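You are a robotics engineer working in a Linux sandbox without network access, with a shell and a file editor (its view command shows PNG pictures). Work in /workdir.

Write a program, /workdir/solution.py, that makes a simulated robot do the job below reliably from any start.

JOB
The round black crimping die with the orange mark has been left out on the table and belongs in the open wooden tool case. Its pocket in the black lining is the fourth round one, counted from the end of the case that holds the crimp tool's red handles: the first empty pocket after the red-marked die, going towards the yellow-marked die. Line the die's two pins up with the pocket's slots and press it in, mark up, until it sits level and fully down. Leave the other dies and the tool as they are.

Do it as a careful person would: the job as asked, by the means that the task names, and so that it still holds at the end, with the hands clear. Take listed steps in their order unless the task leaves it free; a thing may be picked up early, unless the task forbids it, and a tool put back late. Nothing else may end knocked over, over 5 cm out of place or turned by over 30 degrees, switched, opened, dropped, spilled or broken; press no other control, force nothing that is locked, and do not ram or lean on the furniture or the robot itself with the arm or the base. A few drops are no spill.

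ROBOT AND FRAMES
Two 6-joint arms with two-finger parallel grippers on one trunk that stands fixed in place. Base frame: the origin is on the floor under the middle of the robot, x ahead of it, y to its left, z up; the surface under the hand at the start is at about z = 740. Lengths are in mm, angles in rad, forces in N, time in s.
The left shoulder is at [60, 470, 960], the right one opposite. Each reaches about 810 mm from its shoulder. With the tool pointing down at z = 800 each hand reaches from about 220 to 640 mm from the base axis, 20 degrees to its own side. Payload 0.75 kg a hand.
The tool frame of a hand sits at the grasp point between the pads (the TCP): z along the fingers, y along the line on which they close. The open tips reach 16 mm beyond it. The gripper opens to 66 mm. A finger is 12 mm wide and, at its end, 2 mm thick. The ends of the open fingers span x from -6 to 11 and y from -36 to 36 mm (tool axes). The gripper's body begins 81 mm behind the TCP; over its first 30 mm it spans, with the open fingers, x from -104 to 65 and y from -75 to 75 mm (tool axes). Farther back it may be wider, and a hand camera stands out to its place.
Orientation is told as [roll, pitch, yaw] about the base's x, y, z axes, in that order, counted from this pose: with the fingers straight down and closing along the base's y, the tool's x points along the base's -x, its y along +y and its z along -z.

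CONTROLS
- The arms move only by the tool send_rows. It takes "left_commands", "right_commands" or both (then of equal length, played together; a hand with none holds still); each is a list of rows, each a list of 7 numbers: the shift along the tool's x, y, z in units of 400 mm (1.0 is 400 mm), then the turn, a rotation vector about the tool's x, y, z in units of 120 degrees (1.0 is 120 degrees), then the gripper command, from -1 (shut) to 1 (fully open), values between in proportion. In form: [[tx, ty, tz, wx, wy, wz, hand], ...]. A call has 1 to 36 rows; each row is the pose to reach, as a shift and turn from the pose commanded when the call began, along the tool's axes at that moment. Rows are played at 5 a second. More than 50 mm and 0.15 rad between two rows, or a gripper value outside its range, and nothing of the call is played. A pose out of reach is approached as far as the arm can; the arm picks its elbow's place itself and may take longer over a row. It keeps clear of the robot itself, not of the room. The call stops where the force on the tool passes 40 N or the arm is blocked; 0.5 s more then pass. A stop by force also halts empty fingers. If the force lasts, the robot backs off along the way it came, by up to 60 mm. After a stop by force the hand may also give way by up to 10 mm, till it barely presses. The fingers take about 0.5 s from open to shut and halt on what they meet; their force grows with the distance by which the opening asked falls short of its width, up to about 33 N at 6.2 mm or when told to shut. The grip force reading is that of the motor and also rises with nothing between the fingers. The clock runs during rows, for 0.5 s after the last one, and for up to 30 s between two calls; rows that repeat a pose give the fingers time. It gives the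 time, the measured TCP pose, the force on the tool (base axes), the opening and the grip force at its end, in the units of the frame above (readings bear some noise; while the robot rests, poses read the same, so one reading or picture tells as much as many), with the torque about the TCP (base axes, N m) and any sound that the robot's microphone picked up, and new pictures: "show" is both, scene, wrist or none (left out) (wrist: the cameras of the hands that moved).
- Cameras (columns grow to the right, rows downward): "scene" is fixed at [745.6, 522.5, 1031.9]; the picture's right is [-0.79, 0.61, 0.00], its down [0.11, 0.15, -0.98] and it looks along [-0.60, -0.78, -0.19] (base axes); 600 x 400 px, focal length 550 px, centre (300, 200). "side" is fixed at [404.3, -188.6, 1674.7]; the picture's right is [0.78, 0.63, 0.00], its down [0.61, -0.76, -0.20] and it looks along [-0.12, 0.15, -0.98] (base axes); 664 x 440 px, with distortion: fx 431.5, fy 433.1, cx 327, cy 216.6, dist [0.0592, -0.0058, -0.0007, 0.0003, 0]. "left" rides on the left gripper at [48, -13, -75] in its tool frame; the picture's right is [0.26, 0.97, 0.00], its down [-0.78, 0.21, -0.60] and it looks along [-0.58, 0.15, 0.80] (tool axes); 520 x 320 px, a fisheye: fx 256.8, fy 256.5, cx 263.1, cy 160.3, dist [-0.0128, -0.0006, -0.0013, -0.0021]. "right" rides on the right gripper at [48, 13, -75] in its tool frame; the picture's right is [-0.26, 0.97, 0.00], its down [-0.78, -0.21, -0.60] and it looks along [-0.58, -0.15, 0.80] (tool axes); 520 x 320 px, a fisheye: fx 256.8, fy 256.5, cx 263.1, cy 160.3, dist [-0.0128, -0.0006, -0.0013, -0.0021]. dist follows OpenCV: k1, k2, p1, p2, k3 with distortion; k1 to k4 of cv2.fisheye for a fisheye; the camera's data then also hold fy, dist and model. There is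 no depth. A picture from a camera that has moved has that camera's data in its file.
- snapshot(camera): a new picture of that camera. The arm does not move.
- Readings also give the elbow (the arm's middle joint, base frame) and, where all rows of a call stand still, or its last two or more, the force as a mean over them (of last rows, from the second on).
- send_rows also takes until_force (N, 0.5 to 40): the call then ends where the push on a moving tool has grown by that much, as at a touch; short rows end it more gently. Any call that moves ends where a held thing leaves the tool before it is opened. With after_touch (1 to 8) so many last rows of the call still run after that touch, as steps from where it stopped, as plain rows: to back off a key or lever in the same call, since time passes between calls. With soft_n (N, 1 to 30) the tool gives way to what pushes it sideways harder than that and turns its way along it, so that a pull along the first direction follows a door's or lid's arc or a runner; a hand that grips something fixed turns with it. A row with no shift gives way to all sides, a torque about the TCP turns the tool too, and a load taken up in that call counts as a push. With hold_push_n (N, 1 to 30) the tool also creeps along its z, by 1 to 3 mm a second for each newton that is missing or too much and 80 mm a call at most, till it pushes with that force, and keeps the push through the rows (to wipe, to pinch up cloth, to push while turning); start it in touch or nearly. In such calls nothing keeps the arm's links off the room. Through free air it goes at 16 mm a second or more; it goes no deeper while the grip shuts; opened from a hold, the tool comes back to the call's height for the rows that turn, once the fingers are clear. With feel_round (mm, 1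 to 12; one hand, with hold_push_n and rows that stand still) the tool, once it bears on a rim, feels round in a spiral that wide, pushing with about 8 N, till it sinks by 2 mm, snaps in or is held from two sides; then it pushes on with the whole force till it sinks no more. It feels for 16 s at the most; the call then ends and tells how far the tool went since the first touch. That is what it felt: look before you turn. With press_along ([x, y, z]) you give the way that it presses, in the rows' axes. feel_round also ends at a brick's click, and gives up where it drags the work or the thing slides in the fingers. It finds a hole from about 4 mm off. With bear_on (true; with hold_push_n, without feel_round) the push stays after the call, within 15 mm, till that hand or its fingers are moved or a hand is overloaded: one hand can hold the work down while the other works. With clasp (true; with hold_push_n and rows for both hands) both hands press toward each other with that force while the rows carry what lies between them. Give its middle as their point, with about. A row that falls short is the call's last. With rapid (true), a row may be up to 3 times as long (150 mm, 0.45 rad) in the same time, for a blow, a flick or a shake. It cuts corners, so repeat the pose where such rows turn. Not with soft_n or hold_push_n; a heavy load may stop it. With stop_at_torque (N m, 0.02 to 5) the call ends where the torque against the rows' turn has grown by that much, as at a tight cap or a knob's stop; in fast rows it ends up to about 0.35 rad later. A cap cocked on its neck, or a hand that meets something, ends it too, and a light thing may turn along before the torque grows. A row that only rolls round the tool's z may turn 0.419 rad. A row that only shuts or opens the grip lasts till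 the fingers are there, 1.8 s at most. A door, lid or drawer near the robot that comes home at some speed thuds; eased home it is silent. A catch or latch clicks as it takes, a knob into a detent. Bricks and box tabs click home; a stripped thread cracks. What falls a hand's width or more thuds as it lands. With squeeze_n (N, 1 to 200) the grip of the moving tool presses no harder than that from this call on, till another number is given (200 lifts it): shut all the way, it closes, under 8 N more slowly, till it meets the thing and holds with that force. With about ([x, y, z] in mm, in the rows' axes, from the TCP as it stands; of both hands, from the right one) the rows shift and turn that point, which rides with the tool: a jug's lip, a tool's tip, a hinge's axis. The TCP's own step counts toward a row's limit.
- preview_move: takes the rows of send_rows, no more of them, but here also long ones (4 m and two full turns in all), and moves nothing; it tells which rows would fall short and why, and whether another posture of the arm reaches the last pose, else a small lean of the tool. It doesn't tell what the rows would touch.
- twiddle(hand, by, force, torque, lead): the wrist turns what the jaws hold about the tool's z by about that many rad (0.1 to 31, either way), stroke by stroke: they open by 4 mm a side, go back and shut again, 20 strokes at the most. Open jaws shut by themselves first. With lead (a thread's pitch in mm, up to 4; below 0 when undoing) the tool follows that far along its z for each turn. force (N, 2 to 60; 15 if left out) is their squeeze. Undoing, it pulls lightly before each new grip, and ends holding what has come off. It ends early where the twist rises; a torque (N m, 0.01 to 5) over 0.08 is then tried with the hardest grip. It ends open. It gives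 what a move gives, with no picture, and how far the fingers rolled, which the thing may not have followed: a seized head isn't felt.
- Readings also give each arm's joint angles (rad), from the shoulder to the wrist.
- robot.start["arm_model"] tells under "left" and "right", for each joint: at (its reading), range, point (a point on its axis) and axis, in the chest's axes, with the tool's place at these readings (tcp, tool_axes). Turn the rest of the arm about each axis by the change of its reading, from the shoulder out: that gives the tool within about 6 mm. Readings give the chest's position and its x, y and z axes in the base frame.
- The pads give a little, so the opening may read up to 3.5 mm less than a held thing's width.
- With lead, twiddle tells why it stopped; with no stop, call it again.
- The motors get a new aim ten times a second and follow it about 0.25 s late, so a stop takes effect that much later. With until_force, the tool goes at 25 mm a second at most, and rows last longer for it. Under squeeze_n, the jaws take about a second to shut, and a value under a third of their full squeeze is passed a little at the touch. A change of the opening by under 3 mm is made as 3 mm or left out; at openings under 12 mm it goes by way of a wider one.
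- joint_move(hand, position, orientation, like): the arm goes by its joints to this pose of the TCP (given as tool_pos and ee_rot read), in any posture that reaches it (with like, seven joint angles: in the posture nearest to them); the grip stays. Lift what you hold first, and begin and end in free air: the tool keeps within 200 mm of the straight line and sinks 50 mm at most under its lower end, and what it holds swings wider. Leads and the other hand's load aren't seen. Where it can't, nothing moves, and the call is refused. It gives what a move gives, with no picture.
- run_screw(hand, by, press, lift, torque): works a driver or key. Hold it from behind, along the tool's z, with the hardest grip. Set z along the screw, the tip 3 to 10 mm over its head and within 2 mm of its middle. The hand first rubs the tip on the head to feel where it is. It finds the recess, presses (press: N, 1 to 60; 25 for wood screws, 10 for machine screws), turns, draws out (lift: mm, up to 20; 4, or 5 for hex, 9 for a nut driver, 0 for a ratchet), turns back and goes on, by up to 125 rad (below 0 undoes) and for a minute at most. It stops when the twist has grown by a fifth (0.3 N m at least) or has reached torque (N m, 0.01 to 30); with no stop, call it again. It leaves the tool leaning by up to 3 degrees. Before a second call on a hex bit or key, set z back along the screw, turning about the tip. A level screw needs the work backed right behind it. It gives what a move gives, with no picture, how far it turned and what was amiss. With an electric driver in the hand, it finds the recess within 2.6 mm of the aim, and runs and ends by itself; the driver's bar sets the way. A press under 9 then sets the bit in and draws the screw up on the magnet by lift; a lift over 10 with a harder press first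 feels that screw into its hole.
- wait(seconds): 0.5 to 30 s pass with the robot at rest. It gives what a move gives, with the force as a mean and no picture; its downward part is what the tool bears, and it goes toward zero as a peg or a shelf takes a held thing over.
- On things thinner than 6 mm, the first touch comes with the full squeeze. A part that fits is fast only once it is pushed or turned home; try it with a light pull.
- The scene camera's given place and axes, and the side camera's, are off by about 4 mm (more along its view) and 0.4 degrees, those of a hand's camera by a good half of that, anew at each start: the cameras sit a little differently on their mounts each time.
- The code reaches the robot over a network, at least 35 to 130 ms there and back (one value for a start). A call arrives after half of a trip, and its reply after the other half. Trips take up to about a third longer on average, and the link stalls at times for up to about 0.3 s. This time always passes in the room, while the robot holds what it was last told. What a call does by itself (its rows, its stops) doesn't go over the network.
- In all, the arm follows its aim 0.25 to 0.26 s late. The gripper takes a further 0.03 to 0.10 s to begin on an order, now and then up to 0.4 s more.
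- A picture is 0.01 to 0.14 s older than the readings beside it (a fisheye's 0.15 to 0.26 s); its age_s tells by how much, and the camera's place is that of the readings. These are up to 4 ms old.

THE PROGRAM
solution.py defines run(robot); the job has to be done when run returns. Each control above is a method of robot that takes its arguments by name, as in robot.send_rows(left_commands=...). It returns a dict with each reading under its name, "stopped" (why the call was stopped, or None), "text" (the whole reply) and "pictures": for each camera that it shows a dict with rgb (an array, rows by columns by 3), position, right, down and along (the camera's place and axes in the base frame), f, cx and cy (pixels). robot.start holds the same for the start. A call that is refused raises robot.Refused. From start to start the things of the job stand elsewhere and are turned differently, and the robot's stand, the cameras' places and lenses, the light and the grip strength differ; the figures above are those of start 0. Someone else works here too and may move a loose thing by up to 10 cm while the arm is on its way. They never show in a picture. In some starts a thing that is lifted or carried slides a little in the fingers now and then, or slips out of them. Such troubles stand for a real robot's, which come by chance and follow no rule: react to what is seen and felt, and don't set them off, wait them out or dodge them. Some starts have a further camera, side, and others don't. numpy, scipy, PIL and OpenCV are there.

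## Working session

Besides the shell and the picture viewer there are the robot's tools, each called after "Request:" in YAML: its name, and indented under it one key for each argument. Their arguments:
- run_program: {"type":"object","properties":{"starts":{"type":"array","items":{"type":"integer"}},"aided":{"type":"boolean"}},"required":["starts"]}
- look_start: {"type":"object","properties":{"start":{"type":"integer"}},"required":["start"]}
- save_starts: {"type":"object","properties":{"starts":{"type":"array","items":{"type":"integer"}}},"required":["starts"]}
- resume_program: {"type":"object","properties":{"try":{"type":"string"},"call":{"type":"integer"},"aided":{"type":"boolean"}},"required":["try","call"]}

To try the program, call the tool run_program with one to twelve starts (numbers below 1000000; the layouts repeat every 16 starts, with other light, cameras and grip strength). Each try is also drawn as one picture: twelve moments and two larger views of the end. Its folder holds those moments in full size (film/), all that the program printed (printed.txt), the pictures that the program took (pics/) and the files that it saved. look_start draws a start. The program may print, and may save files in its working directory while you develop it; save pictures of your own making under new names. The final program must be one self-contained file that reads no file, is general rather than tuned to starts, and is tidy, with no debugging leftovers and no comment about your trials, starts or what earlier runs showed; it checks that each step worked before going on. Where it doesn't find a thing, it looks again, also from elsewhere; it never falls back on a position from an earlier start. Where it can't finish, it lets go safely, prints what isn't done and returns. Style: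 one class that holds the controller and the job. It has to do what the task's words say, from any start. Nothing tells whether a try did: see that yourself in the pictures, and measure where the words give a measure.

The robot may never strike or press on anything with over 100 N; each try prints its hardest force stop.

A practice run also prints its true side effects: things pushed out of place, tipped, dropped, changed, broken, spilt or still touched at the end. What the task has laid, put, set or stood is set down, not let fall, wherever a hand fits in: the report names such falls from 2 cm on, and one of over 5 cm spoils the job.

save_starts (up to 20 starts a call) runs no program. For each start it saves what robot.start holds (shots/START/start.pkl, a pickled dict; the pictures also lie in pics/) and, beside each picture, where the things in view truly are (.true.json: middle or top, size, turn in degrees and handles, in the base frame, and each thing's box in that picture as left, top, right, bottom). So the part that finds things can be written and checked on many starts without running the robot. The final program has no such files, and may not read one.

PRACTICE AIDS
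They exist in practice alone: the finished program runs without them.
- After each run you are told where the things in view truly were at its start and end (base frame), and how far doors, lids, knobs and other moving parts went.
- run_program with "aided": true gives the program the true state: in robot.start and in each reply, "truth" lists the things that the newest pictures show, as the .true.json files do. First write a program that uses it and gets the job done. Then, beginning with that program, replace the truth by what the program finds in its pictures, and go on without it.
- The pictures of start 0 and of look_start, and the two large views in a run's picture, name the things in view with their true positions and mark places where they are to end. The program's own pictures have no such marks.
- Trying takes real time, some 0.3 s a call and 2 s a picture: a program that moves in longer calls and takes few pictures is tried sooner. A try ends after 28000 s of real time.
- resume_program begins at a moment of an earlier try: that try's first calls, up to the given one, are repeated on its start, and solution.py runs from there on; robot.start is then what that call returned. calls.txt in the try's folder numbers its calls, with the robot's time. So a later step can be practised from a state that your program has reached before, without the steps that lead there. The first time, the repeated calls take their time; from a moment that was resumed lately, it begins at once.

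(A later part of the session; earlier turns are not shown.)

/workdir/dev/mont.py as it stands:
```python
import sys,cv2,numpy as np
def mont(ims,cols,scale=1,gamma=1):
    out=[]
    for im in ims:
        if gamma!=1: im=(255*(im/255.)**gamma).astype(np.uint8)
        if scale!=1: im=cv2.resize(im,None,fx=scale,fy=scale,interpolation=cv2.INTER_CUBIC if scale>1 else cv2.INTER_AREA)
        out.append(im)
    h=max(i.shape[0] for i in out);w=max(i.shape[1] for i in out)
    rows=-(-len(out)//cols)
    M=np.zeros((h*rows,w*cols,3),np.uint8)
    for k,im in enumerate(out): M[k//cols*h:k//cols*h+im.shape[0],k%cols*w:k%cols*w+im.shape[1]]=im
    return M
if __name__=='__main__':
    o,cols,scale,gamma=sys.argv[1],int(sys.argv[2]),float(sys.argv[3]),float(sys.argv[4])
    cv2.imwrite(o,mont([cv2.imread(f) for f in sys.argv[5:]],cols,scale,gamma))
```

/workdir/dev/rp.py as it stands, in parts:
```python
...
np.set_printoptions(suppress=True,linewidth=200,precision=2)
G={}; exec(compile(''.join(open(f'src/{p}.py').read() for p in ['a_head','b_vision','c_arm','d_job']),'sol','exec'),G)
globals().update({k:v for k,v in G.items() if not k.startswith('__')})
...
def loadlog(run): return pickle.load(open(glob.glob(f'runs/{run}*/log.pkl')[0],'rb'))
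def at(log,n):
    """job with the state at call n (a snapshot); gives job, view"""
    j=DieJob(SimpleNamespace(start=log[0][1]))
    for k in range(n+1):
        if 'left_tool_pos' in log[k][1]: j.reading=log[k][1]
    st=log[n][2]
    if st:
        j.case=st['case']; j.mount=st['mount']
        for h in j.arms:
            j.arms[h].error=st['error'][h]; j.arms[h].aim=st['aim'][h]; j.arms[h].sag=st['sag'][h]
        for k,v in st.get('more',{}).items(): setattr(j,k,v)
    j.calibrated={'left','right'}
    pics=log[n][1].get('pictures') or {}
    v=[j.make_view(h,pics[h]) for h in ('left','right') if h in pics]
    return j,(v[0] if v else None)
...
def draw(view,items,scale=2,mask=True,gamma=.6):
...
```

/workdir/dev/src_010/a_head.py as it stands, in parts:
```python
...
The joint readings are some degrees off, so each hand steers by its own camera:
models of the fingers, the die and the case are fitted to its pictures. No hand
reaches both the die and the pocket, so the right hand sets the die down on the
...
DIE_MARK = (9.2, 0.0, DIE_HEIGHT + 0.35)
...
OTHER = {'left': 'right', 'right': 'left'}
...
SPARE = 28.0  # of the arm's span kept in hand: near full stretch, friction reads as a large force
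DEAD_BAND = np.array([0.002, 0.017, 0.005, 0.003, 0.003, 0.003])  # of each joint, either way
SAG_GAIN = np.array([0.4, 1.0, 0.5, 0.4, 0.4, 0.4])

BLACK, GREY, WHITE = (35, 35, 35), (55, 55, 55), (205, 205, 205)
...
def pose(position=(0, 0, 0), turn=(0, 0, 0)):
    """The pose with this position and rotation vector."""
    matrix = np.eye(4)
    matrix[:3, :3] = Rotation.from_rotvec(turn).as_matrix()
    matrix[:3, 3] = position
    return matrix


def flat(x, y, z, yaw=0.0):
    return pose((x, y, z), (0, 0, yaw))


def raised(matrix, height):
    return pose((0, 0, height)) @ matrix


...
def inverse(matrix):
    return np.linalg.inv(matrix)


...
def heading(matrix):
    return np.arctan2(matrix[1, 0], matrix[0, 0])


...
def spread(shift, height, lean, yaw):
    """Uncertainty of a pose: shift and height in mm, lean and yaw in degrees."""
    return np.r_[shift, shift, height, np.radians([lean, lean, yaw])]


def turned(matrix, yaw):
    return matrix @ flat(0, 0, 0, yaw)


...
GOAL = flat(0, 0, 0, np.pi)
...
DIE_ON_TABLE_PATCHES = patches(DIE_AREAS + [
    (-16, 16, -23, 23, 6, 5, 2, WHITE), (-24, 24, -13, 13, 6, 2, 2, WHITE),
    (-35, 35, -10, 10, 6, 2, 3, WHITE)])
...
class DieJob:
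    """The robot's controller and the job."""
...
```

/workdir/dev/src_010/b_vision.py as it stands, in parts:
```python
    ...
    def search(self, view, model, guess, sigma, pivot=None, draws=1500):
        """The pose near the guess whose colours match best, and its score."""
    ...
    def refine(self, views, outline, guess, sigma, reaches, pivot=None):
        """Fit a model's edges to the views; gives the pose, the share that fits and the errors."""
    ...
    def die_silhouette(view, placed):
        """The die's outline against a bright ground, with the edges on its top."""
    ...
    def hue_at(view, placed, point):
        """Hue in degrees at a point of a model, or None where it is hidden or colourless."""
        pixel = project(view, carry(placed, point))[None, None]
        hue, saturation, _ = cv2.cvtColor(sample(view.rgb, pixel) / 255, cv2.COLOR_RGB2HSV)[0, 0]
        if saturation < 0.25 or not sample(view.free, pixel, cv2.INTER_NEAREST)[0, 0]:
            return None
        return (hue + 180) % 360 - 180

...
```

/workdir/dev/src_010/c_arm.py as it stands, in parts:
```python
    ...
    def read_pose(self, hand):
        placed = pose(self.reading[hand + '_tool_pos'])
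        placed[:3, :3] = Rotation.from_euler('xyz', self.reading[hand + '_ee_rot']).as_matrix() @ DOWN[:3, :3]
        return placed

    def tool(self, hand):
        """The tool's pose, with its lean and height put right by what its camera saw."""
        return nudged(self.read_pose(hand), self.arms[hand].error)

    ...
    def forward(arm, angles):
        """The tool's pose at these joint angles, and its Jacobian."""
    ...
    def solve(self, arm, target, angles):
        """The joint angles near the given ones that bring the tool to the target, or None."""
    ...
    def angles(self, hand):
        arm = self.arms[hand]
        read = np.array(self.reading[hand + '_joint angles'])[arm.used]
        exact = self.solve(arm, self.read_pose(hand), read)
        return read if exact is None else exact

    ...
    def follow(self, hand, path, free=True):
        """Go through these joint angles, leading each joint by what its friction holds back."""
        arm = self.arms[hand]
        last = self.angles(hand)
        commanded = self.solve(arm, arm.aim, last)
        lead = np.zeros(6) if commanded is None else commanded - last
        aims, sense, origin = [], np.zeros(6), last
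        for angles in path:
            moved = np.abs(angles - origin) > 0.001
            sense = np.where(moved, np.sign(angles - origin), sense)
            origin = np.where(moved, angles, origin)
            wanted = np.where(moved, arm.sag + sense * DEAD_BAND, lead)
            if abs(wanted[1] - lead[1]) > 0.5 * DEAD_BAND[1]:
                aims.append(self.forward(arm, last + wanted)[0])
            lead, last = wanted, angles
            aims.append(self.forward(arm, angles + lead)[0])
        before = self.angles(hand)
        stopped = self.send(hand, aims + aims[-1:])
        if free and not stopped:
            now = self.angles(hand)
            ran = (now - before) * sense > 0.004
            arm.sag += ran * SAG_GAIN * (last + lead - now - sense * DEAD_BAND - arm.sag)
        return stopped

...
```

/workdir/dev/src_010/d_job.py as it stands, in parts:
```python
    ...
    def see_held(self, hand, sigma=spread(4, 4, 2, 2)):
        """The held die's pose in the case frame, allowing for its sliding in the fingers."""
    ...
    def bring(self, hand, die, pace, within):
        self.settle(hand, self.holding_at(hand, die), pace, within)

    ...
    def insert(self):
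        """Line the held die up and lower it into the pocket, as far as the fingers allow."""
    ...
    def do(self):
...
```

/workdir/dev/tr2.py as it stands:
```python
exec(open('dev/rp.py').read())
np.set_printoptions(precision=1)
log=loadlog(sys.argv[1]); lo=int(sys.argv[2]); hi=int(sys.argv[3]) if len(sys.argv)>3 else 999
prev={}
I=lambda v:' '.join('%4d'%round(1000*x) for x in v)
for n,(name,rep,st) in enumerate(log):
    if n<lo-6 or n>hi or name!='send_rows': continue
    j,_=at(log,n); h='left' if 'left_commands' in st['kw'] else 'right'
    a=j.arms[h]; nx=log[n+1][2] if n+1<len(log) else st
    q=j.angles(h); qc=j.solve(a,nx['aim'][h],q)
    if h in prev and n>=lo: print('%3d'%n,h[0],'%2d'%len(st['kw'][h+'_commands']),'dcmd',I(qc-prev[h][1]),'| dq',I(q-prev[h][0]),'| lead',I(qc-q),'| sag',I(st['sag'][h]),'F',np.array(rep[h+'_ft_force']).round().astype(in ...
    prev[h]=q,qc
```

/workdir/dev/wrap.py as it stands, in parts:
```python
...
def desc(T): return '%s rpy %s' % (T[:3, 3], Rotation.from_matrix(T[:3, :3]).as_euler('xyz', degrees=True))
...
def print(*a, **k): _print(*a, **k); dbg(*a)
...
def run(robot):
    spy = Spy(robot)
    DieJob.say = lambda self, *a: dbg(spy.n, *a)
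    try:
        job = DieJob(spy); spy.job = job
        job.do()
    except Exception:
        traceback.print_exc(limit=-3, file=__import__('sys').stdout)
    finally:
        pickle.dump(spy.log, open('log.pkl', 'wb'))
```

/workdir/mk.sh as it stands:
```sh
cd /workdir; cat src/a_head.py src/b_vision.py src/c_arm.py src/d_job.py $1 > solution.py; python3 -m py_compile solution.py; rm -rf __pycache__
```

```bash
cd /workdir && cat > dev/edges.py <<'E'
exec(open('dev/rp.py').read())
# remaining lead after moves in which a joint ran, by direction
for run in sys.argv[1:]:
    log=loadlog(run); prev={}; rec={h:[[[],[]] for _ in range(6)] for h in OTHER}
    for n,(name,rep,st) in enumerate(log):
        if name!='send_rows': continue
        j,_=at(log,n) if False else (None,None)
        if n==1 or 'J' not in globals() or J is None: J=DieJob(SimpleNamespace(start=log[0][1]))
        J.reading=rep; h='left' if 'left_commands' in st['kw'] else 'right'; a=J.arms[h]
        if n+1>=len(log) or rep['stopped']: prev.pop(h,None); continue
        q=J.angles(h); qc=J.solve(a,log[n+1][2]['aim'][h],q)
        if qc is None: continue
        if h in prev and np.abs(q-prev[h]).max()<.12 and rep[h+'_tool_pos'][2]<830:
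            for k in range(6):
                d=q[k]-prev[h][k]
                if abs(d)>.005: rec[h][k][int(d>0)].append(1000*(qc-q)[k])
        prev[h]=q
    J=None
    for h in rec: print(run,h[0],' | '.join(' '.join('%4.0f±%-2.0f'%(np.median(v),np.std(v)) if v else '   -   ' for v in r) for r in rec[h]))
E
python3 dev/edges.py 010_start15 010_start2 010_start3 010_start5 010_start6 010_start10 009_start14 009_start0 009_start11
```

```text
010_start15 l    -       3±2  |  -36±5     7±3  |    1±6     9±6  |   -8±3    -8±3  |   -4±5     1±6  |    5±4     7±4 
010_start15 r    -       -    |  -44±4     3±3  |   -2±2    12±1  |   -3±4    -2±3  |  -11±6    -1±2  |    3±5     0±4 
010_start2 l    -       2±1  |  -40±8     4±5  |    3±10   12±6  |  -12±4   -13±3  |   -8±5    -7±6  |    8±4     6±5 
010_start2 r    -       2±0  |  -53±5    -9±6  |   -0±3     7±5  |   -7±4   -10±4  |   -8±4    -8±4  |    2±2     2±6 
010_start3 l    -       4±1  |  -35±6    10±2  |   -1±6     8±5  |  -11±2    -8±2  |   -5±4     3±7  |    2±2     5±4 
010_start3 r   -2±0     1±0  |  -40±8     5±3  |    1±6    18±4  |   -6±11    5±12 |  -13±4    -6±5  |    1±6     5±7 
010_start5 l    0±0     2±2  |  -53±5   -13±4  |   11±5    21±9  |   -4±3    -2±3  |   -9±6    -5±4  |   -2±5     4±4 
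010_start5 r    -       3±0  |  -39±5     4±5  |   -4±6     5±11 |   -7±6    -8±5  |   -7±6    -0±3  |    9±6    11±5 
010_start6 l    -       2±2  |  -32±5     9±4  |   -1±7    10±6  |   -8±3    -9±4  |   -5±4    -3±4  |    3±5     4±4 
010_start6 r   -3±0     0±0  |  -36±9    12±5  |    7±4     4±6  |    4±6    18±4  |   -8±2    -2±8  |   -8±4    -2±4 
010_start10 l    -       1±2  |  -40±7     7±4  |   -2±6     3±6  |    2±4    -1±1  |   -9±5    -3±5  |    0±3     3±4 
010_start10 r    -      -1±0  |  -34±3     3±7  |   -3±7     7±11 |   -6±10   -9±10 |  -10±7    -0±2  |    2±4     5±9 
009_start14 l   -7±0    -1±0  |  -49±8     1±5  |   17±10   20±7  |  -17±5   -16±4  |  -11±8    -9±9  |    6±6     8±5 
009_start14 r   -2±1     6±0  |  -45±7    -2±6  |  -22±8     2±5  |   -8±2    -4±1  |   -1±6     8±8  |   -0±3     5±4 
009_start0 l    -       3±1  |  -35±5     9±2  |   -3±3     9±3  |   -4±1    -4±2  |   -8±5    -5±5  |   -1±3     3±3 
009_start0 r    -       3±0  |  -33±6     6±5  |   -4±3     6±2  |    7±0     7±0  |   -7±3     1±4  |   -1±1     1±3 
009_start11 l   -3±1     3±1  |  -40±3     7±4  |    5±4     7±5  |   -6±2    -4±2  |   -8±6    -1±5  |   -2±4     3±3 
009_start11 r    -       4±0  |  -44±7     8±1  |    3±6    12±10 |   -9±4    -7±7  |   -6±6    -5±7  |    1±5     7±4 
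```

```bash
cd /workdir && python3 - <<'E'
def sub(f,a,b):
    s=open(f).read(); assert s.count(a)==1,(f,a,s.count(a)); open(f,'w').write(s.replace(a,b))
A,B,C,D='src/a_head.py','src/b_vision.py','src/c_arm.py','src/d_job.py'
sub(A,'''DEAD_BAND = np.array([0.002, 0.017, 0.005, 0.003, 0.003, 0.003])  # of each joint, either way
SAG_GAIN = np.array([0.4, 1.0, 0.5, 0.4, 0.4, 0.4])
''','''DEAD_BAND = np.array([0.002, 0.022, 0.004, 0.001, 0.003, 0.001])  # of each joint, either way
SAG_GAIN = np.array([0.4, 0.8, 0.5, 0.4, 0.4, 0.4])
''')
sub(C,'''            ran = (now - before) * sense > 0.004
            arm.sag += ran * SAG_GAIN * (last + lead - now - sense * DEAD_BAND - arm.sag)
''','''            excess = last + lead - now - sense * DEAD_BAND - arm.sag
            ran, stuck = (now - before) * sense > 0.004, excess * sense > 0
            arm.sag += (ran | stuck) * SAG_GAIN * excess
''')
E
cat > dev/mkres.py <<'E'
# usage: mkres.py RUN N body.py  -> solution.py that restores the job's state after call N and runs body
exec(open('dev/rp.py').read())
import base64,zlib
log=loadlog(sys.argv[1]); n=int(sys.argv[2])
j,_=at(log,n+1); st=log[0][1]
start={k:v for k,v in st.items() if k not in('pictures','truth')}
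start['pictures']={h:{k:v for k,v in st['pictures'][h].items() if k!='rgb'} for h in OTHER}
for k in range(n+1):
    if 'left_tool_pos' in log[k][1]: reading={a:b for a,b in log[k][1].items() if a not in('pictures','truth')}
grips={h:66. for h in OTHER}
for k in range(1,n+1):
    for h in OTHER:
        if h+'_commands' in log[k][2]['kw']: grips[h]=(log[k][2]['kw'][h+'_commands'][-1][6]+1)*33
S=dict(start=start,reading=reading,case=j.case,mount=j.mount,held=j.held,die=j.die,case_colours=j.case_colours,
       arms={h:dict(aim=a.aim,sag=a.sag,error=a.error,grip=grips[h]) for h,a in j.arms.items()})
blob=base64.b64encode(zlib.compress(pickle.dumps(S))).decode()
src=''.join(open(f'src/{p}.py').read() for p in ['a_head','b_vision','c_arm','d_job'])+open('dev/wrap.py').read()
src=src.replace('''        job = DieJob(spy); spy.job = job
        job.do()''','''        import base64, zlib
        S = pickle.loads(zlib.decompress(base64.b64decode(BLOB)))
        spy.start = S['start']; spy.log = [('start', S['start'], None)]; job = DieJob(spy); spy.job = job
        for k in ('reading', 'case', 'mount', 'held', 'die', 'case_colours'): setattr(job, k, S[k])
        for h in OTHER: vars(job.arms[h]).update(S['arms'][h])
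        job.case_known = True; job.calibrated = {'left', 'right'}; job.taken_at = job.tool('left')
        body(job, spy)''')
open('solution.py','w').write(src+'\nBLOB = %r\n'%blob+open(sys.argv[3]).read())
E
cat > dev/b1.py <<'E'
def feel(job, width=4, push=10):
    arm = job.arms['left']
    down = (inverse(job.read_pose('left'))[:3, :3] @ Rotation.from_rotvec(-arm.error[3:]).as_matrix() @ [0, 0, -1]).tolist()
    before = job.angles('left')
    rep = job.robot.send_rows(left_commands=[[0, 0, 0, 0, 0, 0, -1]] * 2, hold_push_n=push, feel_round=width, press_along=down)
    job.reading = rep
    print('FEEL t', rep['time'], rep['stopped'], rep['left_ft_force'], [l for l in rep['text'].split('\n') if ': ' not in l[:28] or l.startswith('feel')])
    arm.aim = job.forward(arm, job.angles('left') + arm.sag + [0, DEAD_BAND[1] + 0.02, 0, 0, 0, 0])[0]
def body(job, spy):
    for off in [(0, 0), (2.5, 0), (0, -2.5), (-2, 2)]:
        job.bring('left', raised(GOAL, 12), 4, 2.0)
        job.see_held('left')
        job.bring('left', pose((*off, 3)) @ GOAL, 3, 1.0)
        print('before', job.reading['time'], desc(job.see_held('left')))
        feel(job)
        print('after', desc(job.see_held('left')), 'in hand', desc(job.held['left']), 'case', desc(job.case['left']))
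E
python3 dev/mkres.py 010_start15 81 dev/b1.py && python3 -m py_compile solution.py; rm -rf __pycache__
```

```text
(no output)
```

Request:
resume_program:
  try: "010_start15"
  call: 81
  aided: true

```text
start 15: the program ran to its end; ended at 223 s after 34 calls; force stops 0; side effects: crimp case is still touched; die orange is still touched; picture: runs/011_start15/film.png
truly, at the start (base frame, mm): orange marked die middle [582.0, -238.0, 746.0], turned -95.0 degrees; fourth die pocket top [490.0, 127.0, 751.0], turned -90.0 degrees; yellow marked die middle [490.0, 52.0, 757.0], turned -90.0 degrees; locator die middle [482.0, 13.0, 757.0], turned -90.0 degrees; red marked die middle [491.0, 163.0, 757.0], turned -90.0 degrees; crimp tool case middle [527.0, 94.0, 755.0], turned -90.0 degrees; small hex key middle [493.0, -52.0, 752.0], turned -90.0 degrees; spare screw packet middle [517.0, -22.0, 757.0], turned -90.0 degrees; crimp tool handle middle [539.0, 183.0, 759.0], turned to -0.0 degrees (shut 0.0, open 13.0); crimp ram middle [555.0, -5.0, 758.0], slid to -0.0 (shut 0.0, open 4.0); crimp tool middle [572.0, 95.0, 759.0], turned -90.0 degrees; crimp gauge middle [566.0, 160.0, 753.0], turned -84.0 degrees; instruction sheet middle [686.0, 84.0, 824.0], its own corners [[742.0, -58.0, 876.0], [742.0, 226.0, 876.0], [630.0, 226.0, 772.0], [630.0, -58.0, 773.0]], 76% lying open; test phone cord middle [525.0, 329.0, 769.0]; case lid middle [692.0, 94.0, 821.0], turned to 137.0 degrees (shut 0.0, open 137.0); red jumper wire middle [531.0, 311.0, 745.0]
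truly, at the end (base frame, mm): orange marked die middle [500.0, 126.0, 766.0], turned -92.0 degrees; fourth die pocket top [498.0, 127.0, 751.0], turned -90.0 degrees; red marked die middle [501.0, 162.0, 757.0], turned -90.0 degrees; crimp tool case middle [535.0, 95.0, 755.0], turned -90.0 degrees; yellow marked die middle [498.0, 53.0, 757.0], turned -91.0 degrees; crimp tool handle middle [548.0, 181.0, 759.0], turned to -0.0 degrees (shut 0.0, open 13.0); crimp gauge middle [576.0, 159.0, 753.0], turned -84.0 degrees; crimp tool middle [581.0, 94.0, 759.0], turned -90.0 degrees; locator die middle [491.0, 12.0, 757.0], turned -90.0 degrees; crimp ram middle [565.0, -6.0, 758.0], slid to -0.0 (shut 0.0, open 4.0); spare screw packet middle [526.0, -23.0, 757.0], turned -90.0 degrees; small hex key middle [501.0, -53.0, 752.0], turned -90.0 degrees; red jumper wire middle [531.0, 311.0, 745.0]; test phone cord middle [525.0, 329.0, 769.0]; instruction sheet middle [694.0, 84.0, 824.0], its own corners [[750.0, -58.0, 876.0], [750.0, 226.0, 876.0], [639.0, 226.0, 772.0], [638.0, -58.0, 773.0]], 76% lying open; case lid middle [701.0, 95.0, 821.0], turned to 137.0 degrees (shut 0.0, open 137.0)
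truly, parts that move: crimp tool handle turns from 0 (shut) to 13 (open) degrees: -0 at the start, -0 to -0 on the way, -0 at the end; crimp ram slides from 0 (shut) to 4 (open) mm: -0 at the start, -0 to -0 on the way, -0 at the end; case lid turns from 0 (shut) to 137 (open) degrees: 137 at the start, 137 to 137 on the way, 137 at the end; second case latch turns from 0 (shut) to 110 (open) degrees: 84 at the start, 84 to 84 on the way, 84 at the end; gun lever turns from 0 (shut) to 20 (open) degrees: -0 at the start, -0 to -0 on the way, -0 at the end; carton lid turns from 0 (shut) to 240 (open) degrees: 238.7 at the start, 238.7 to 238.7 on the way, 238.7 at the end; outer fold of the carton lid turns from -58 (shut) to 150 (open) degrees: 0.7 at the start, 0.7 to 0.7 on the way, 0.7 at the end; test set power switch turns from -14 (shut) to 14 (open) degrees: -14 at the start, -14 to -14 on the way, -14 at the end
before 123.7 [-0.4 -0.5  2.8] rpy [ -0.1  -0.2 179.8]
FEEL t 142.2 None [-13.9, 13.1, 14.8] ["left joints allow a turn about the tool's z of: [4.014, -2.094]", 'the left tool went since the first touch: [0.6, 0.6, -0.1]']
after [ 3.1 -0.7 -6.5] rpy [  0.5   0.5 179.6] in hand [ 3.6  0.2 23.3] rpy [-179.4   18.5    0.6] case [486.9 125.8 762. ] rpy [ 0.   0.  -3.9]
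before 147.9 [ 2.3 -1.   3.4] rpy [   0.2    0.1 -179.7]
FEEL t 166.5 None [-4.7, 3.8, 11.7] ["left joints allow a turn about the tool's z of: [4.014, -2.094]", 'the left tool went since the first touch: [0.5, 0.3, -0.1]']
after [ 3.2 -0.7 -6.5] rpy [  0.7   0.8 179.4] in hand [ 3.6  0.2 23.4] rpy [-179.3   18.8    0.7] case [487.3 125.4 762. ] rpy [ 0.   0.  -3.6]
before 175.4 [ 0.4 -3.3  2.3] rpy [  -0.1    0.1 -179.8]
FEEL t 194.9 None [-7.0, 10.7, 11.9] ["left joints allow a turn about the tool's z of: [4.014, -1.92]", 'the left tool went since the first touch: [1.3, 1.5, -1.8]']
after [ 2.7 -7.7 -2.8] rpy [   3.1    0.  -178.4] in hand [ 3.7  0.2 22.9] rpy [-179.1   22.4    0.3] case [494.2 123.9 762. ] rpy [ 0.   0.  -3.8]
before 203.7 [-1.1  1.7  2.7] rpy [   0.2    0.1 -179.9]
FEEL t 223.2 None [0.4, -3.7, 10.5] ["left joints allow a turn about the tool's z of: [4.014, -1.92]", 'the left tool went since the first touch: [-1.1, 3.3, -3.8]']
after [ 2.6 -0.9 -4.1] rpy [  4.3   1.2 178.2] in hand [ 3.9 -0.  20.9] rpy [-178.2   24.7    0.2] case [495.4 122.9 762. ] rpy [ 0.   0.  -3.7]
```

```bash
cd /workdir && cat > dev/b2.py <<'E'
def body(job, spy):
    job.release = lambda *a: None
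    for k in range(6):
        job.bring('left', raised(GOAL, 14), 4, 5.0)
        job.bring('left', flat(29, -8, 14, np.radians(130 + 20 * k)), 12, 5.0)
        job.bring('left', raised(GOAL, 14), 12, 5.0)
        n = spy.n
        try: job.insert()
        except Trouble as e: print(e)
        print('calls', spy.n - n, desc(job.see_held('left')), 'case', desc(job.case['left']))
    job.bring('left', raised(GOAL, 14), 4, 5.0)
E
python3 dev/mkres.py 010_start15 81 dev/b2.py
```

```text
(no output)
```

Request:
resume_program:
  try: "010_start15"
  call: 81
  aided: true

```text
start 15: the program ran to its end; ended at 213 s after 75 calls; force stops 0; side effects: die orange is still touched; picture: runs/012_start15/film.png
truly, at the start (base frame, mm): orange marked die middle [582.0, -238.0, 746.0], turned -95.0 degrees; fourth die pocket top [490.0, 127.0, 751.0], turned -90.0 degrees; yellow marked die middle [490.0, 52.0, 757.0], turned -90.0 degrees; locator die middle [482.0, 13.0, 757.0], turned -90.0 degrees; red marked die middle [491.0, 163.0, 757.0], turned -90.0 degrees; crimp tool case middle [527.0, 94.0, 755.0], turned -90.0 degrees; small hex key middle [493.0, -52.0, 752.0], turned -90.0 degrees; spare screw packet middle [517.0, -22.0, 757.0], turned -90.0 degrees; crimp tool handle middle [539.0, 183.0, 759.0], turned to -0.0 degrees (shut 0.0, open 13.0); crimp ram middle [555.0, -5.0, 758.0], slid to -0.0 (shut 0.0, open 4.0); crimp tool middle [572.0, 95.0, 759.0], turned -90.0 degrees; crimp gauge middle [566.0, 160.0, 753.0], turned -84.0 degrees; instruction sheet middle [686.0, 84.0, 824.0], its own corners [[742.0, -58.0, 876.0], [742.0, 226.0, 876.0], [630.0, 226.0, 772.0], [630.0, -58.0, 773.0]], 76% lying open; test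 phone cord middle [525.0, 329.0, 769.0]; case lid middle [692.0, 94.0, 821.0], turned to 137.0 degrees (shut 0.0, open 137.0); red jumper wire middle [531.0, 311.0, 745.0]
truly, at the end (base frame, mm): orange marked die middle [489.0, 128.0, 783.0], turned -89.0 degrees; fourth die pocket top [489.0, 128.0, 751.0], turned -90.0 degrees; red marked die middle [490.0, 165.0, 757.0], turned -90.0 degrees; crimp tool case middle [526.0, 96.0, 755.0], turned -90.0 degrees; yellow marked die middle [487.0, 55.0, 757.0], turned -91.0 degrees; crimp tool handle middle [538.0, 184.0, 759.0], turned to -0.0 degrees (shut 0.0, open 13.0); crimp gauge middle [565.0, 161.0, 753.0], turned -84.0 degrees; crimp tool middle [570.0, 96.0, 759.0], turned -90.0 degrees; locator die middle [480.0, 15.0, 757.0], turned -90.0 degrees; crimp ram middle [554.0, -3.0, 758.0], slid to -0.0 (shut 0.0, open 4.0); spare screw packet middle [516.0, -21.0, 757.0], turned -90.0 degrees; small hex key middle [491.0, -51.0, 752.0], turned -90.0 degrees; red jumper wire middle [531.0, 311.0, 745.0]; instruction sheet middle [684.0, 85.0, 824.0], its own corners [[740.0, -57.0, 876.0], [740.0, 227.0, 876.0], [629.0, 227.0, 772.0], [628.0, -57.0, 773.0]], 76% lying open; test phone cord middle [525.0, 329.0, 769.0]; case lid middle [691.0, 95.0, 821.0], turned to 137.0 degrees (shut 0.0, open 137.0)
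truly, parts that move: crimp tool handle turns from 0 (shut) to 13 (open) degrees: -0 at the start, -0 to -0 on the way, -0 at the end; crimp ram slides from 0 (shut) to 4 (open) mm: -0 at the start, -0 to -0 on the way, -0 at the end; case lid turns from 0 (shut) to 137 (open) degrees: 137 at the start, 137 to 137 on the way, 137 at the end
calls 12 [ 0.2 -0.  -5.8] rpy [  -0.1    0.  -180. ] case [487.7 124.  762. ] rpy [ 0.   0.  -3.8]
calls 7 [ 1.3 -0.6 -3.3] rpy [ -0.    0.3 179.9] case [486.4 123.8 762. ] rpy [ 0.   0.  -3.9]
calls 7 [-0.4  0.  -6. ] rpy [ -0.1  -0.3 179.7] case [486.  123.4 762. ] rpy [ 0.   0.  -3.9]
calls 10 [-0.  -0.9 -5.6] rpy [  -0.    -0.1 -179.8] case [485.9 123.4 762. ] rpy [ 0.   0.  -3.9]
calls 8 [ 1.1 -0.9 -4. ] rpy [   0.3    0.1 -179.9] case [486.  123.4 762. ] rpy [ 0.  0. -4.]
calls 6 [-0.3  0.4 -6.7] rpy [ -0.   -0.4 179.7] case [485.6 123.3 762. ] rpy [ 0.   0.  -3.9]
```

```bash
cd /workdir && grep -E 'PLAN|Start|STOP|SOUND|DIE|held \[|opening|pressed' runs/010_start5/debug.txt | cut -c1-150; grep -B3 -A3 STOP runs/010_start5/debug.txt | grep TRUE; echo; grep -E 'PLAN|Start|STOP|SOUND|DIE|held \[|opening|pressed' runs/010_start10/debug.txt | cut -c1-150;  echo; grep -E 'PLAN|Start|STOP|SOUND|DIE|held \[|opening|pressed' runs/010_start2/debug.txt | cut -c1-150
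```

```text
16 DIE [  37.2 -352.6  -22. ] rpy [  0.    0.  -98.2]
16 PLAN right side 0 lean 24.0 yaws [-98.2  70.9] [  29.  -110.     1.6] rpy [-1.8 -5.5 70.1]
27 opening 28.6
Starting the step again: the die is not seen where it was.
35 DIE [  38.1 -355.9  -22. ] rpy [  0.    0.  -98.1]
35 PLAN right side 180 lean 30.0 yaws [81.9 60. ] [  29. -110.    0.] rpy [   0.    0. -120.]
43 opening 28.6
44 held [ 6.  -0.2 18.8] rpy [179.8  29.9  -0.2]
   STOP 48 stopped in row 7 (right hand): the held thing left the tool; the commanded pose is now the measured one | 
Starting the step again: the right hand has lost its hold on the die.
71 DIE [  13.8 -264.1  -22. ] rpy [   0.     0.  -138.8]
71 PLAN right side 180 lean 24.0 yaws [41.2 60.4] [  29.  -110.     1.5] rpy [   0.8    5.7 -120. ]
87 opening 28.6
88 held [ 6.2 -0.2 20. ] rpy [-179.8   24.2    0.3]
114 DIE [  28.7 -109.5    0. ] rpy [   0.     0.  -120.2]
114 PLAN left side None lean 0.0 yaws [59.8 -0. ] [0. 0. 0.] rpy [  0.   0. 180.]
124 opening 28.6
125 held [ 2.   0.  17.8] rpy [179.7   0.2   0.9]
   STOP 127 stopped in row 5 (left hand): the held thing left the tool; the commanded pose is now the measured one | 
Starting the step again: the left hand has lost its hold on the die.
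140 DIE [ 25.2 -88.3   0. ] rpy [   0.     0.  -120.8]
140 PLAN left side None lean 0.0 yaws [59.2 -0. ] [0. 0. 0.] rpy [  0.   0. 180.]
150 opening 28.6
151 held [ 2.4 -0.  20.6] rpy [179.3   0.3   1.1]
186 DIE [ -0.    1.  -11.6] rpy [   0.3   -3.3 -179.7]
196 pressed [-11.7, 10.2, 20.0] [-8.76, 7.45, 20.1]
206 DIE [  0.6   0.8 -11.6] rpy [   0.3   -2.6 -179.5]
   TRUE 45 [482.0, -173.0, 761.0] -8.0 0 [755.0, 767.0]
   TRUE 46 [471.0, -98.0, 759.0] -31.0 2 [752.0, 766.0]
   TRUE 47 [470.0, -99.0, 781.0] -31.0 1 [774.0, 788.0]
   TRUE 48 [456.0, -87.0, 746.0] -49.0 0 [740.0, 752.0]
   TRUE 126 [467.0, 71.0, 777.0] -31.0 0 [771.0, 783.0]
   TRUE 127 [466.0, 89.0, 768.0] -31.0 2 [762.0, 775.0]

14 DIE [  82.5 -319.1  -22. ] rpy [  0.    0.  -84.5]
14 PLAN right side 90 lean 9.0 yaws [  5.5 147.6] [  50. -400.  -22.] rpy [ 0.   0.  57.6]
25 opening 53.3
26 held [ 1.2 -1.2 18.9] rpy [171.2  -0.1 -89.9]
37 DIE [  56.  -398.1  -22. ] rpy [ 0.   0.  56.7]
37 PLAN right side 0 lean 33.0 yaws [56.7 84.8] [  29.  -110.     3.3] rpy [-5.7 -9.9 80.5]
46 opening 28.5
47 held [ 5.8 -0.4 19.8] rpy [ 177.   -32.9 -176.5]
72 DIE [  28.9 -116.1    0. ] rpy [ 0.   0.  81.6]
72 PLAN left side None lean 18.0 yaws [-98.4  -0. ] [0. 0. 0.] rpy [  0.   0. 180.]
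91 opening 28.5
92 held [ 5.8 -0.1 21. ] rpy [-179.7   18.2   -0.5]
116 DIE [ -1.1  -0.7 -11.9] rpy [  1.8  -3.3 179.7]
127 pressed [-12.5, 8.0, 18.7] [-12.13, 7.73, 18.47]
137 DIE [ -0.7  -0.7 -11.9] rpy [  1.2  -2.7 179.6]

14 DIE [ 146.9 -362.1  -22. ] rpy [ 0.   0.  44.9]
14 PLAN right side 0 lean 24.0 yaws [44.9 80. ] [ 29. -97.   0.] rpy [ 0.  0. 80.]
26 opening 28.8
27 held [ 5.3 -0.2 19.7] rpy [-179.8  -24.  -179.7]
   STOP 29 stopped in row 3 (right hand): the held thing left the tool; the commanded pose is now the measured one | 
Starting the step again: the right hand has lost its hold on the die.
36 DIE [ 158.8 -360.9  -22. ] rpy [ 0.   0.  38.8]
36 PLAN right side 0 lean 27.0 yaws [38.8 50. ] [ 29. -75.   0.] rpy [ 0.  0. 50.]
45 opening 28.8
46 held [ 5.5 -0.3 18.9] rpy [ 179.5  -27.1 -179.6]
78 DIE [ 29.1 -74.8   0. ] rpy [ 0.   0.  49.1]
78 PLAN left side None lean 8.0 yaws [-130.9   -0. ] [0. 0. 0.] rpy [  0.   0. 180.]
89 opening 28.8
90 held [ 3.8  0.1 17.9] rpy [179.8   7.7  -0.7]
Starting the step again: the die does not enter the pocket.
180 DIE [ 30.1 -73.6   0. ] rpy [ 0.   0.  49.4]
180 PLAN left side None lean 4.0 yaws [-130.6   -0. ] [0. 0. 0.] rpy [  0.   0. 180.]
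192 opening 28.8
193 held [ 3.8 -0.1 19. ] rpy [-180.     4.1    0.1]
220 DIE [  0.6  -0.3 -11.6] rpy [  2.8  -2.1 179.3]
228 pressed [-7.6, 6.4, 20.3] [-8.87, 7.55, 20.42]
238 DIE [  1.3  -0.6 -11.7] rpy [  1.   -2.9 179.4]
```

```bash
cd /workdir && python3 - <<'E'
import re,glob,numpy as np
for r in sorted(glob.glob('runs/010*')):
    t=open(r+'/debug.txt').read()
    c=np.array([[float(x) for x in m] for m in re.findall(r'case \w+ .*share ([\d.]+) n (\d+) score ([\d.]+)',t)])
    top=np.array([[float(x) for x in m] for m in re.findall(r'top share ([\d.]+) n (\d+) score ([\d.]+)',t)])
    d=np.array([[float(x) for x in m] for m in re.findall(r"die \(.*share ([\d.]+) n (\d+) score ([\d.]+)",t)])
    print(r,'case',c.min(0),np.median(c,0),'top',top.min(0),np.median(top,0),'die',d.min(0),np.median(d,0), 'None',t.count('None')-t.count('side None'))
E
```

```text
runs/010_start10 case [  0.83 129.     0.65] [  0.91 265.     0.87] top [ 0.75 43.    0.78] [ 0.89 52.    0.82] die [ 0.65 96.    0.75] [  0.75 145.     0.89] None 0
runs/010_start15 case [  0.74 145.     0.78] [  0.82 251.5    0.86] top [ 0.91 52.    0.75] [ 0.98 56.    0.8 ] die [  0.63 130.     0.83] [  0.74 134.     0.89] None 0
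runs/010_start2 case [  0.72 144.     0.79] [  0.83  218.5     0.875] top [ 0.81 46.    0.82] [ 0.93 53.    0.85] die [  0.85 135.     0.81] [  0.89 170.     0.89] None 0
runs/010_start3 case [  0.86 143.     0.75] [  0.94 252.5    0.89] top [ 0.89 51.    0.81] [ 0.98 56.    0.85] die [  0.81 120.     0.79] [  0.87 160.     0.88] None 0
runs/010_start5 case [  0.76 131.     0.73] [  0.865 236.      0.88 ] top [0.16 4.   0.38] [ 0.83 47.5   0.84] die [  0.69 113.     0.79] [  0.75 141.     0.85] None 1
runs/010_start6 case [  0.87 157.     0.73] [  0.93 261.     0.87] top [ 0.56 54.    0.8 ] [ 0.98 56.    0.83] die [  0.88 147.     0.86] [  0.915 168.5     0.885] None 0
```

```bash
cd /workdir && sed -n 5,16p runs/010_start5/debug.txt | cut -c1-200; grep -n -B4 -A3 'share 0.56' runs/010_start6/debug.txt | cut -c1-170; python3 - <<'E'
exec(open('dev/rp.py').read())
log=loadlog('010_start5')
j,v=at(log,28)
g=j.case['right']@j.die
for yaw in (4,10):
  for k in range(3):
    sigma=spread(5,5,2,yaw)
    options = [j.search(v, DIE_ON_TABLE_PATCHES, turned(g, turn), sigma, draws=800) for turn in (0, np.pi)]
    rough, score = max(options, key=lambda option: option[1])
    rough = flat(*rough[:3, 3], heading(rough))
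    fit = j.refine([v], j.die_silhouette, rough, np.r_[10, 10, 10, sigma[3:5], 0.2], (5, 3, 2, 1.5))
    print(yaw,[round(o[1],2) for o in options],desc(fit.pose),round(fit.share,2),j.hue_at(v,fit.pose,DIE_MARK))
j2,v2=at(log,26)
cv2.imwrite('ov.png',np.vstack([draw(v2,[],2,False),draw(v,[(fit.pose,j.die_silhouette(v,fit.pose),(0,255,0))],2)]))
E
```

```text
16 found [ 479.1 -173.8  736.2] rpy [  0.3  -1.7 -97.6] 0.9188096 0.905511811023622
16 DIE [  37.2 -352.6  -22. ] rpy [  0.    0.  -98.2]
16 PLAN right side 0 lean 24.0 yaws [-98.2  70.9] [  29.  -110.     1.6] rpy [-1.8 -5.5 70.1]
20 die ('[ 479.2 -174.2  740. ] rpy [  0.    0.  -97.4]', 'share 0.90 n 141 score 0.88', 'err', array([-0.4,  1. ]), 1.0, 'tip', array([-15. ,   0.1,  63. ]))
23 die ('[ 479.5 -173.8  740. ] rpy [  0.    0.  -97.2]', 'share 0.84 n 167 score 0.83', 'err', array([-0.8,  0.6]), 1.1, 'tip', array([ 1.7, -0.9, 17.2]))
26 die ('[ 479.6 -173.7  740. ] rpy [  0.    0.  -97.6]', 'share 0.73 n 147 score 0.79', 'err', array([-0.3,  0.9]), 1.0, 'tip', array([-0.4,  1. ,  3.7]))
   TRUE 27 [480.0, -172.0, 746.0] -8.0 0 [740.0, 752.0]
27 opening 28.6
28 die None
Starting the step again: the die is not seen where it was.
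35 found [ 480.  -177.   735.2] rpy [  0.   -2.4 -97.5] 0.91808134 0.8828125
35 DIE [  38.1 -355.9  -22. ] rpy [  0.    0.  -98.1]
31-44 case left [437.9  65.7 762. ] rpy [ 0.   0.  -2.3] share 0.97 n 393 score 0.92 err [-1.4  5.7] 0.7 tip [ 29.7 -81.6  55.1]
32-44   top share 0.98 n 56 score 0.87 [ 29.  -79.4  -3.4] rpy [ 1.7  0.1 90.4] [0.8, 0.46, 1.2] [2.2 1.8 0.7]
33-47 case left [437.7  64.5 762. ] rpy [ 0.   0.  -2.5] share 0.97 n 346 score 0.88 err [-1.2  5.7] 0.5 tip [  26.4 -104.4   39.4]
34-49 case left [438.5  66.7 762. ] rpy [ 0.   0.  -2.5] share 0.92 n 371 score 0.90 err [-1.6  5.8] 1.5 tip [ 22.8 -43.9  35.2]
35:49   top share 0.56 n 64 score 0.85 [ 32.4 -77.8  -7.2] rpy [-2.1 -1.2 90.4] [0.4, 0.39, 0.39] [1.8 1.3 0.8]
36-52 case left [437.9  66.5 762. ] rpy [ 0.   0.  -2.2] share 0.98 n 416 score 0.93 err [-1.7  5.8] 2.3 tip [ 11.5 -41.   65.3]
37-52   top share 1.00 n 57 score 0.87 [ 28.9 -80.2  -3.1] rpy [ 1.7  0.4 90.8] [0.94, 0.62, 1.45] [2.2 1.9 0.9]
38-54 case left [437.5  64.1 762. ] rpy [ 0.   0.  -2.6] share 0.96 n 350 score 0.89 err [-1.   5.7] -0.0 tip [  27.7 -102.9   41.9]
4 [np.float32(0.75), np.float32(0.48)] [ 482.51 -171.05  742.38] rpy [  -1.43    2.68 -100.4 ] 0.47 20.521255
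4 [np.float32(0.75), np.float32(0.48)] [ 482.51 -171.06  742.38] rpy [  -1.41    2.65 -100.36] 0.5 20.566925
4 [np.float32(0.75), np.float32(0.48)] [ 482.49 -171.14  742.3 ] rpy [  -1.41    2.59 -100.45] 0.49 20.49736
10 [np.float32(0.75), np.float32(0.48)] [ 481.14 -173.52  740.43] rpy [  -1.97   -0.05 -102.45] 0.44 20.598785
10 [np.float32(0.75), np.float32(0.48)] [ 481.66 -172.76  741.16] rpy [  -0.61    0.5  -101.86] 0.47 20.79132
10 [np.float32(0.75), np.float32(0.48)] [ 480.9  -173.86  740.14] rpy [  -2.4    -0.45 -102.59] 0.47 20.6492
```

View /workdir/ov.png

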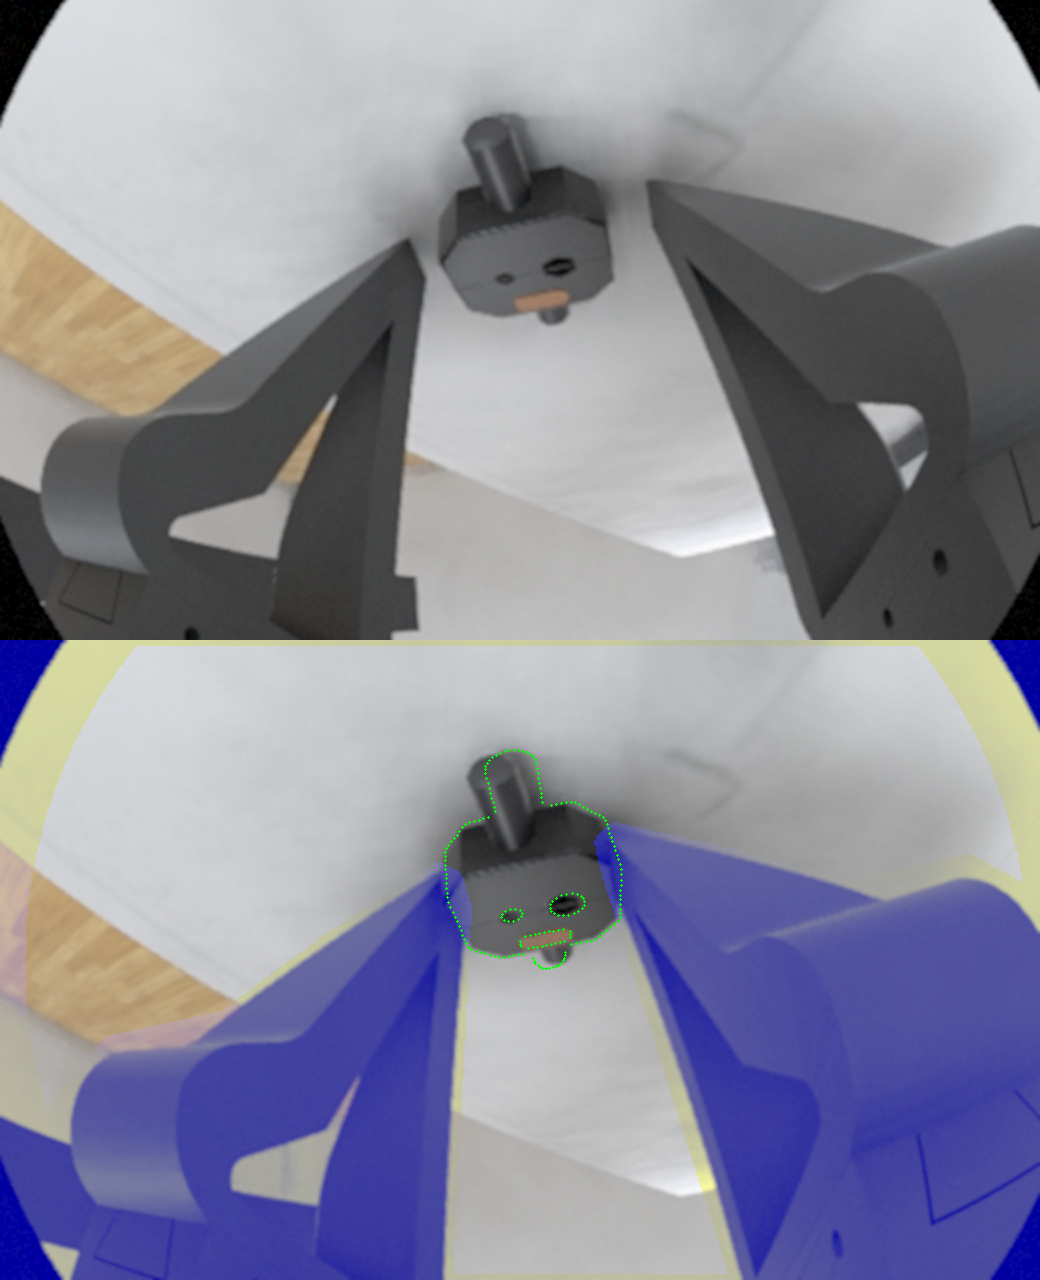

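```bash
cd /workdir && awk '/^46 opening/{f=1} /^72 DIE/{f=0} f' runs/010_start10/debug.txt | grep -v '  top' | cut -c1-170; python3 dev/tr2.py 010_start10 48 62
```

```text
46 opening 28.5
47 die ('[ 541.6 -227.   740. ] rpy [ 0.   0.  52.2]', 'share 0.65 n 96 score 0.75', 'err', array([0.9, 0.6]), 0.3, 'tip', array([0.6, 0.3, 5.3]))
47 held [ 5.8 -0.4 19.8] rpy [ 177.   -32.9 -176.5]
   TRUE 48 [538.0, -227.0, 760.0] 147.0 0 [754.0, 766.0]
   TRUE 49 [517.0, -103.0, 763.0] 174.0 0 [757.0, 769.0]
   TRUE 50 [518.0, -100.0, 790.0] 174.0 0 [784.0, 797.0]
   TRUE 51 [517.0, 64.0, 797.0] 173.0 11 [785.0, 809.0]
52 case right [493.3 175.8 762. ] rpy [ 0.   0.  -1.1] share 0.96 n 206 score 0.79 err [-0.1 -0.2] 0.6 tip [  27.3 -109.6   33.5]
52 held die [  28.9 -107.    27.5] rpy [ -6.8 -10.   81.7] in hand [ 4.4 -0.7 22.1] rpy [ 177.6  -31.5 -177.4]
   TRUE 53 [517.0, 63.0, 780.0] 172.0 10 [769.0, 792.0]
54 case right [493.5 176.  762. ] rpy [ 0.   0.  -1.2] share 0.97 n 149 score 0.67 err [ 0.  -0.3] 1.1 tip [  27.8 -111.2   17.2]
54 held die [  29.6 -108.1   11.1] rpy [ -5.9 -10.2  81.1] in hand [ 4.  -0.8 22.6] rpy [ 177.9  -31.2 -177.8]
   TRUE 55 [519.0, 63.0, 779.0] 172.0 11 [767.0, 790.0]
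56 case right [493.7 175.7 762. ] rpy [ 0.   0.  -1.3] share 0.94 n 139 score 0.66 err [ 0.1 -0.2] 0.7 tip [  30.1 -111.4   15.5]
56 held die [  32.3 -107.1    9. ] rpy [ -6.1 -10.8  81.2] in hand [ 3.5 -0.9 23.6] rpy [ 178.3  -31.  -178.1]
   TRUE 57 [518.0, 60.0, 773.0] 171.0 10 [762.0, 784.0]
58 case right [493.7 175.9 762. ] rpy [ 0.   0.  -1.3] share 0.93 n 146 score 0.65 err [ 0.1 -0.2] 0.7 tip [  29.1 -113.6    9.8]
58 held die [  31.  -110.2    3.5] rpy [ -6.  -10.4  80.6] in hand [ 3.8 -0.8 23. ] rpy [ 178.5  -30.8 -178.5]
   TRUE 59 [518.0, 61.0, 768.0] 171.0 2 [762.0, 775.0]
67 case left [490.9 176.9 762. ] rpy [ 0.   0.  -0.8] share 0.94 n 382 score 0.89 err [1.9 0.2] -1.6 tip [  28.1 -114.2   48.5]
69 case left [491.5 177.2 762. ] rpy [ 0.   0.  -0.9] share 0.93 n 334 score 0.88 err [1.8 0.1] -1.6 tip [  25.4 -138.1   35.2]
72 case left [490.4 176.5 762. ] rpy [ 0.   0.  -0.9] share 0.92 n 410 score 0.90 err [2.1 0.2] -1.3 tip [ 25.  -77.1  38. ]
 48 r  6 dcmd    0  -77    6  -53   26   67 | dq    0  -38   11  -53   20   54 | lead   -2  -27   -1  -26   -2   23 | sag   -2   -6    1  -10  -10    3 F [ 10   5 -11]
 49 r 13 dcmd  188  213 -399 -165  309  -35 | dq  180  181 -391 -176  311  -19 | lead    6    5   -9  -14   -4    7 | sag   -2  -10   -2  -15   -8   10 F [-19 -10   4]
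 50 r  5 dcmd    2  -86    0  -31   40   51 | dq    4  -49   -6  -34   35   46 | lead    4  -32   -3  -11    1   12 | sag    1  -12   -3  -14   -8   10 F [11  6 -8]
 51 r 16 dcmd  226  328 -525  -56  -80  261 | dq  229  289 -526  -71  -70  278 | lead    1    6   -2    4   -9   -5 | sag    1  -15    0  -11   -5   10 F [-24 -23   4]
 53 r  5 dcmd   -7   21   20   18  -21   -2 | dq   -2   30   -5   12  -16    4 | lead   -4   -2   23    9  -15  -10 | sag    0  -11    1   -4   -5    3 F [-4 -2  4]
 55 r  5 dcmd    1    7   -2   -3  -15    1 | dq   -2    2    4    4  -15   -8 | lead   -1    2   17    2  -15   -2 | sag    0  -19    1    0   -8    3 F [1 1 3]
 57 r  6 dcmd    7  -40   14  -13  -12   20 | dq    3   -2   19  -11  -16   19 | lead    3  -36   13    0  -10    0 | sag    0  -19    1    0   -8    3 F [25 22 -8]
 59 r  4 dcmd    0    0    0    0    0    0 | dq    0   -2   11    3   -4   -8 | lead    3  -34    2   -3   -6    7 | sag    0  -19    1    0   -8    3 F [25 21 -9]
 60 r  7 dcmd    0  -58   11  -32   42   40 | dq    3  -54   10  -34   39   45 | lead    0  -37    3   -1   -3    2 | sag    0  -19    1    0   -8    3 F [11  9 -9]
 61 r  6 dcmd    0  -76  -35  -57   88   77 | dq   -1  -73  -34  -51   97   73 | lead    1  -40    3   -7  -12    6 | sag    0  -20    0    1   -7    1 F [-6 -4 -8]
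 62 r 20 dcmd -283 -1160 1118 -490  633 1393 | dq -291 -1187 1110 -482  621 1379 | lead    9  -14   11  -14    0   21 | sag    0  -23    4   -1  -10    2 F [13  7  4]
```

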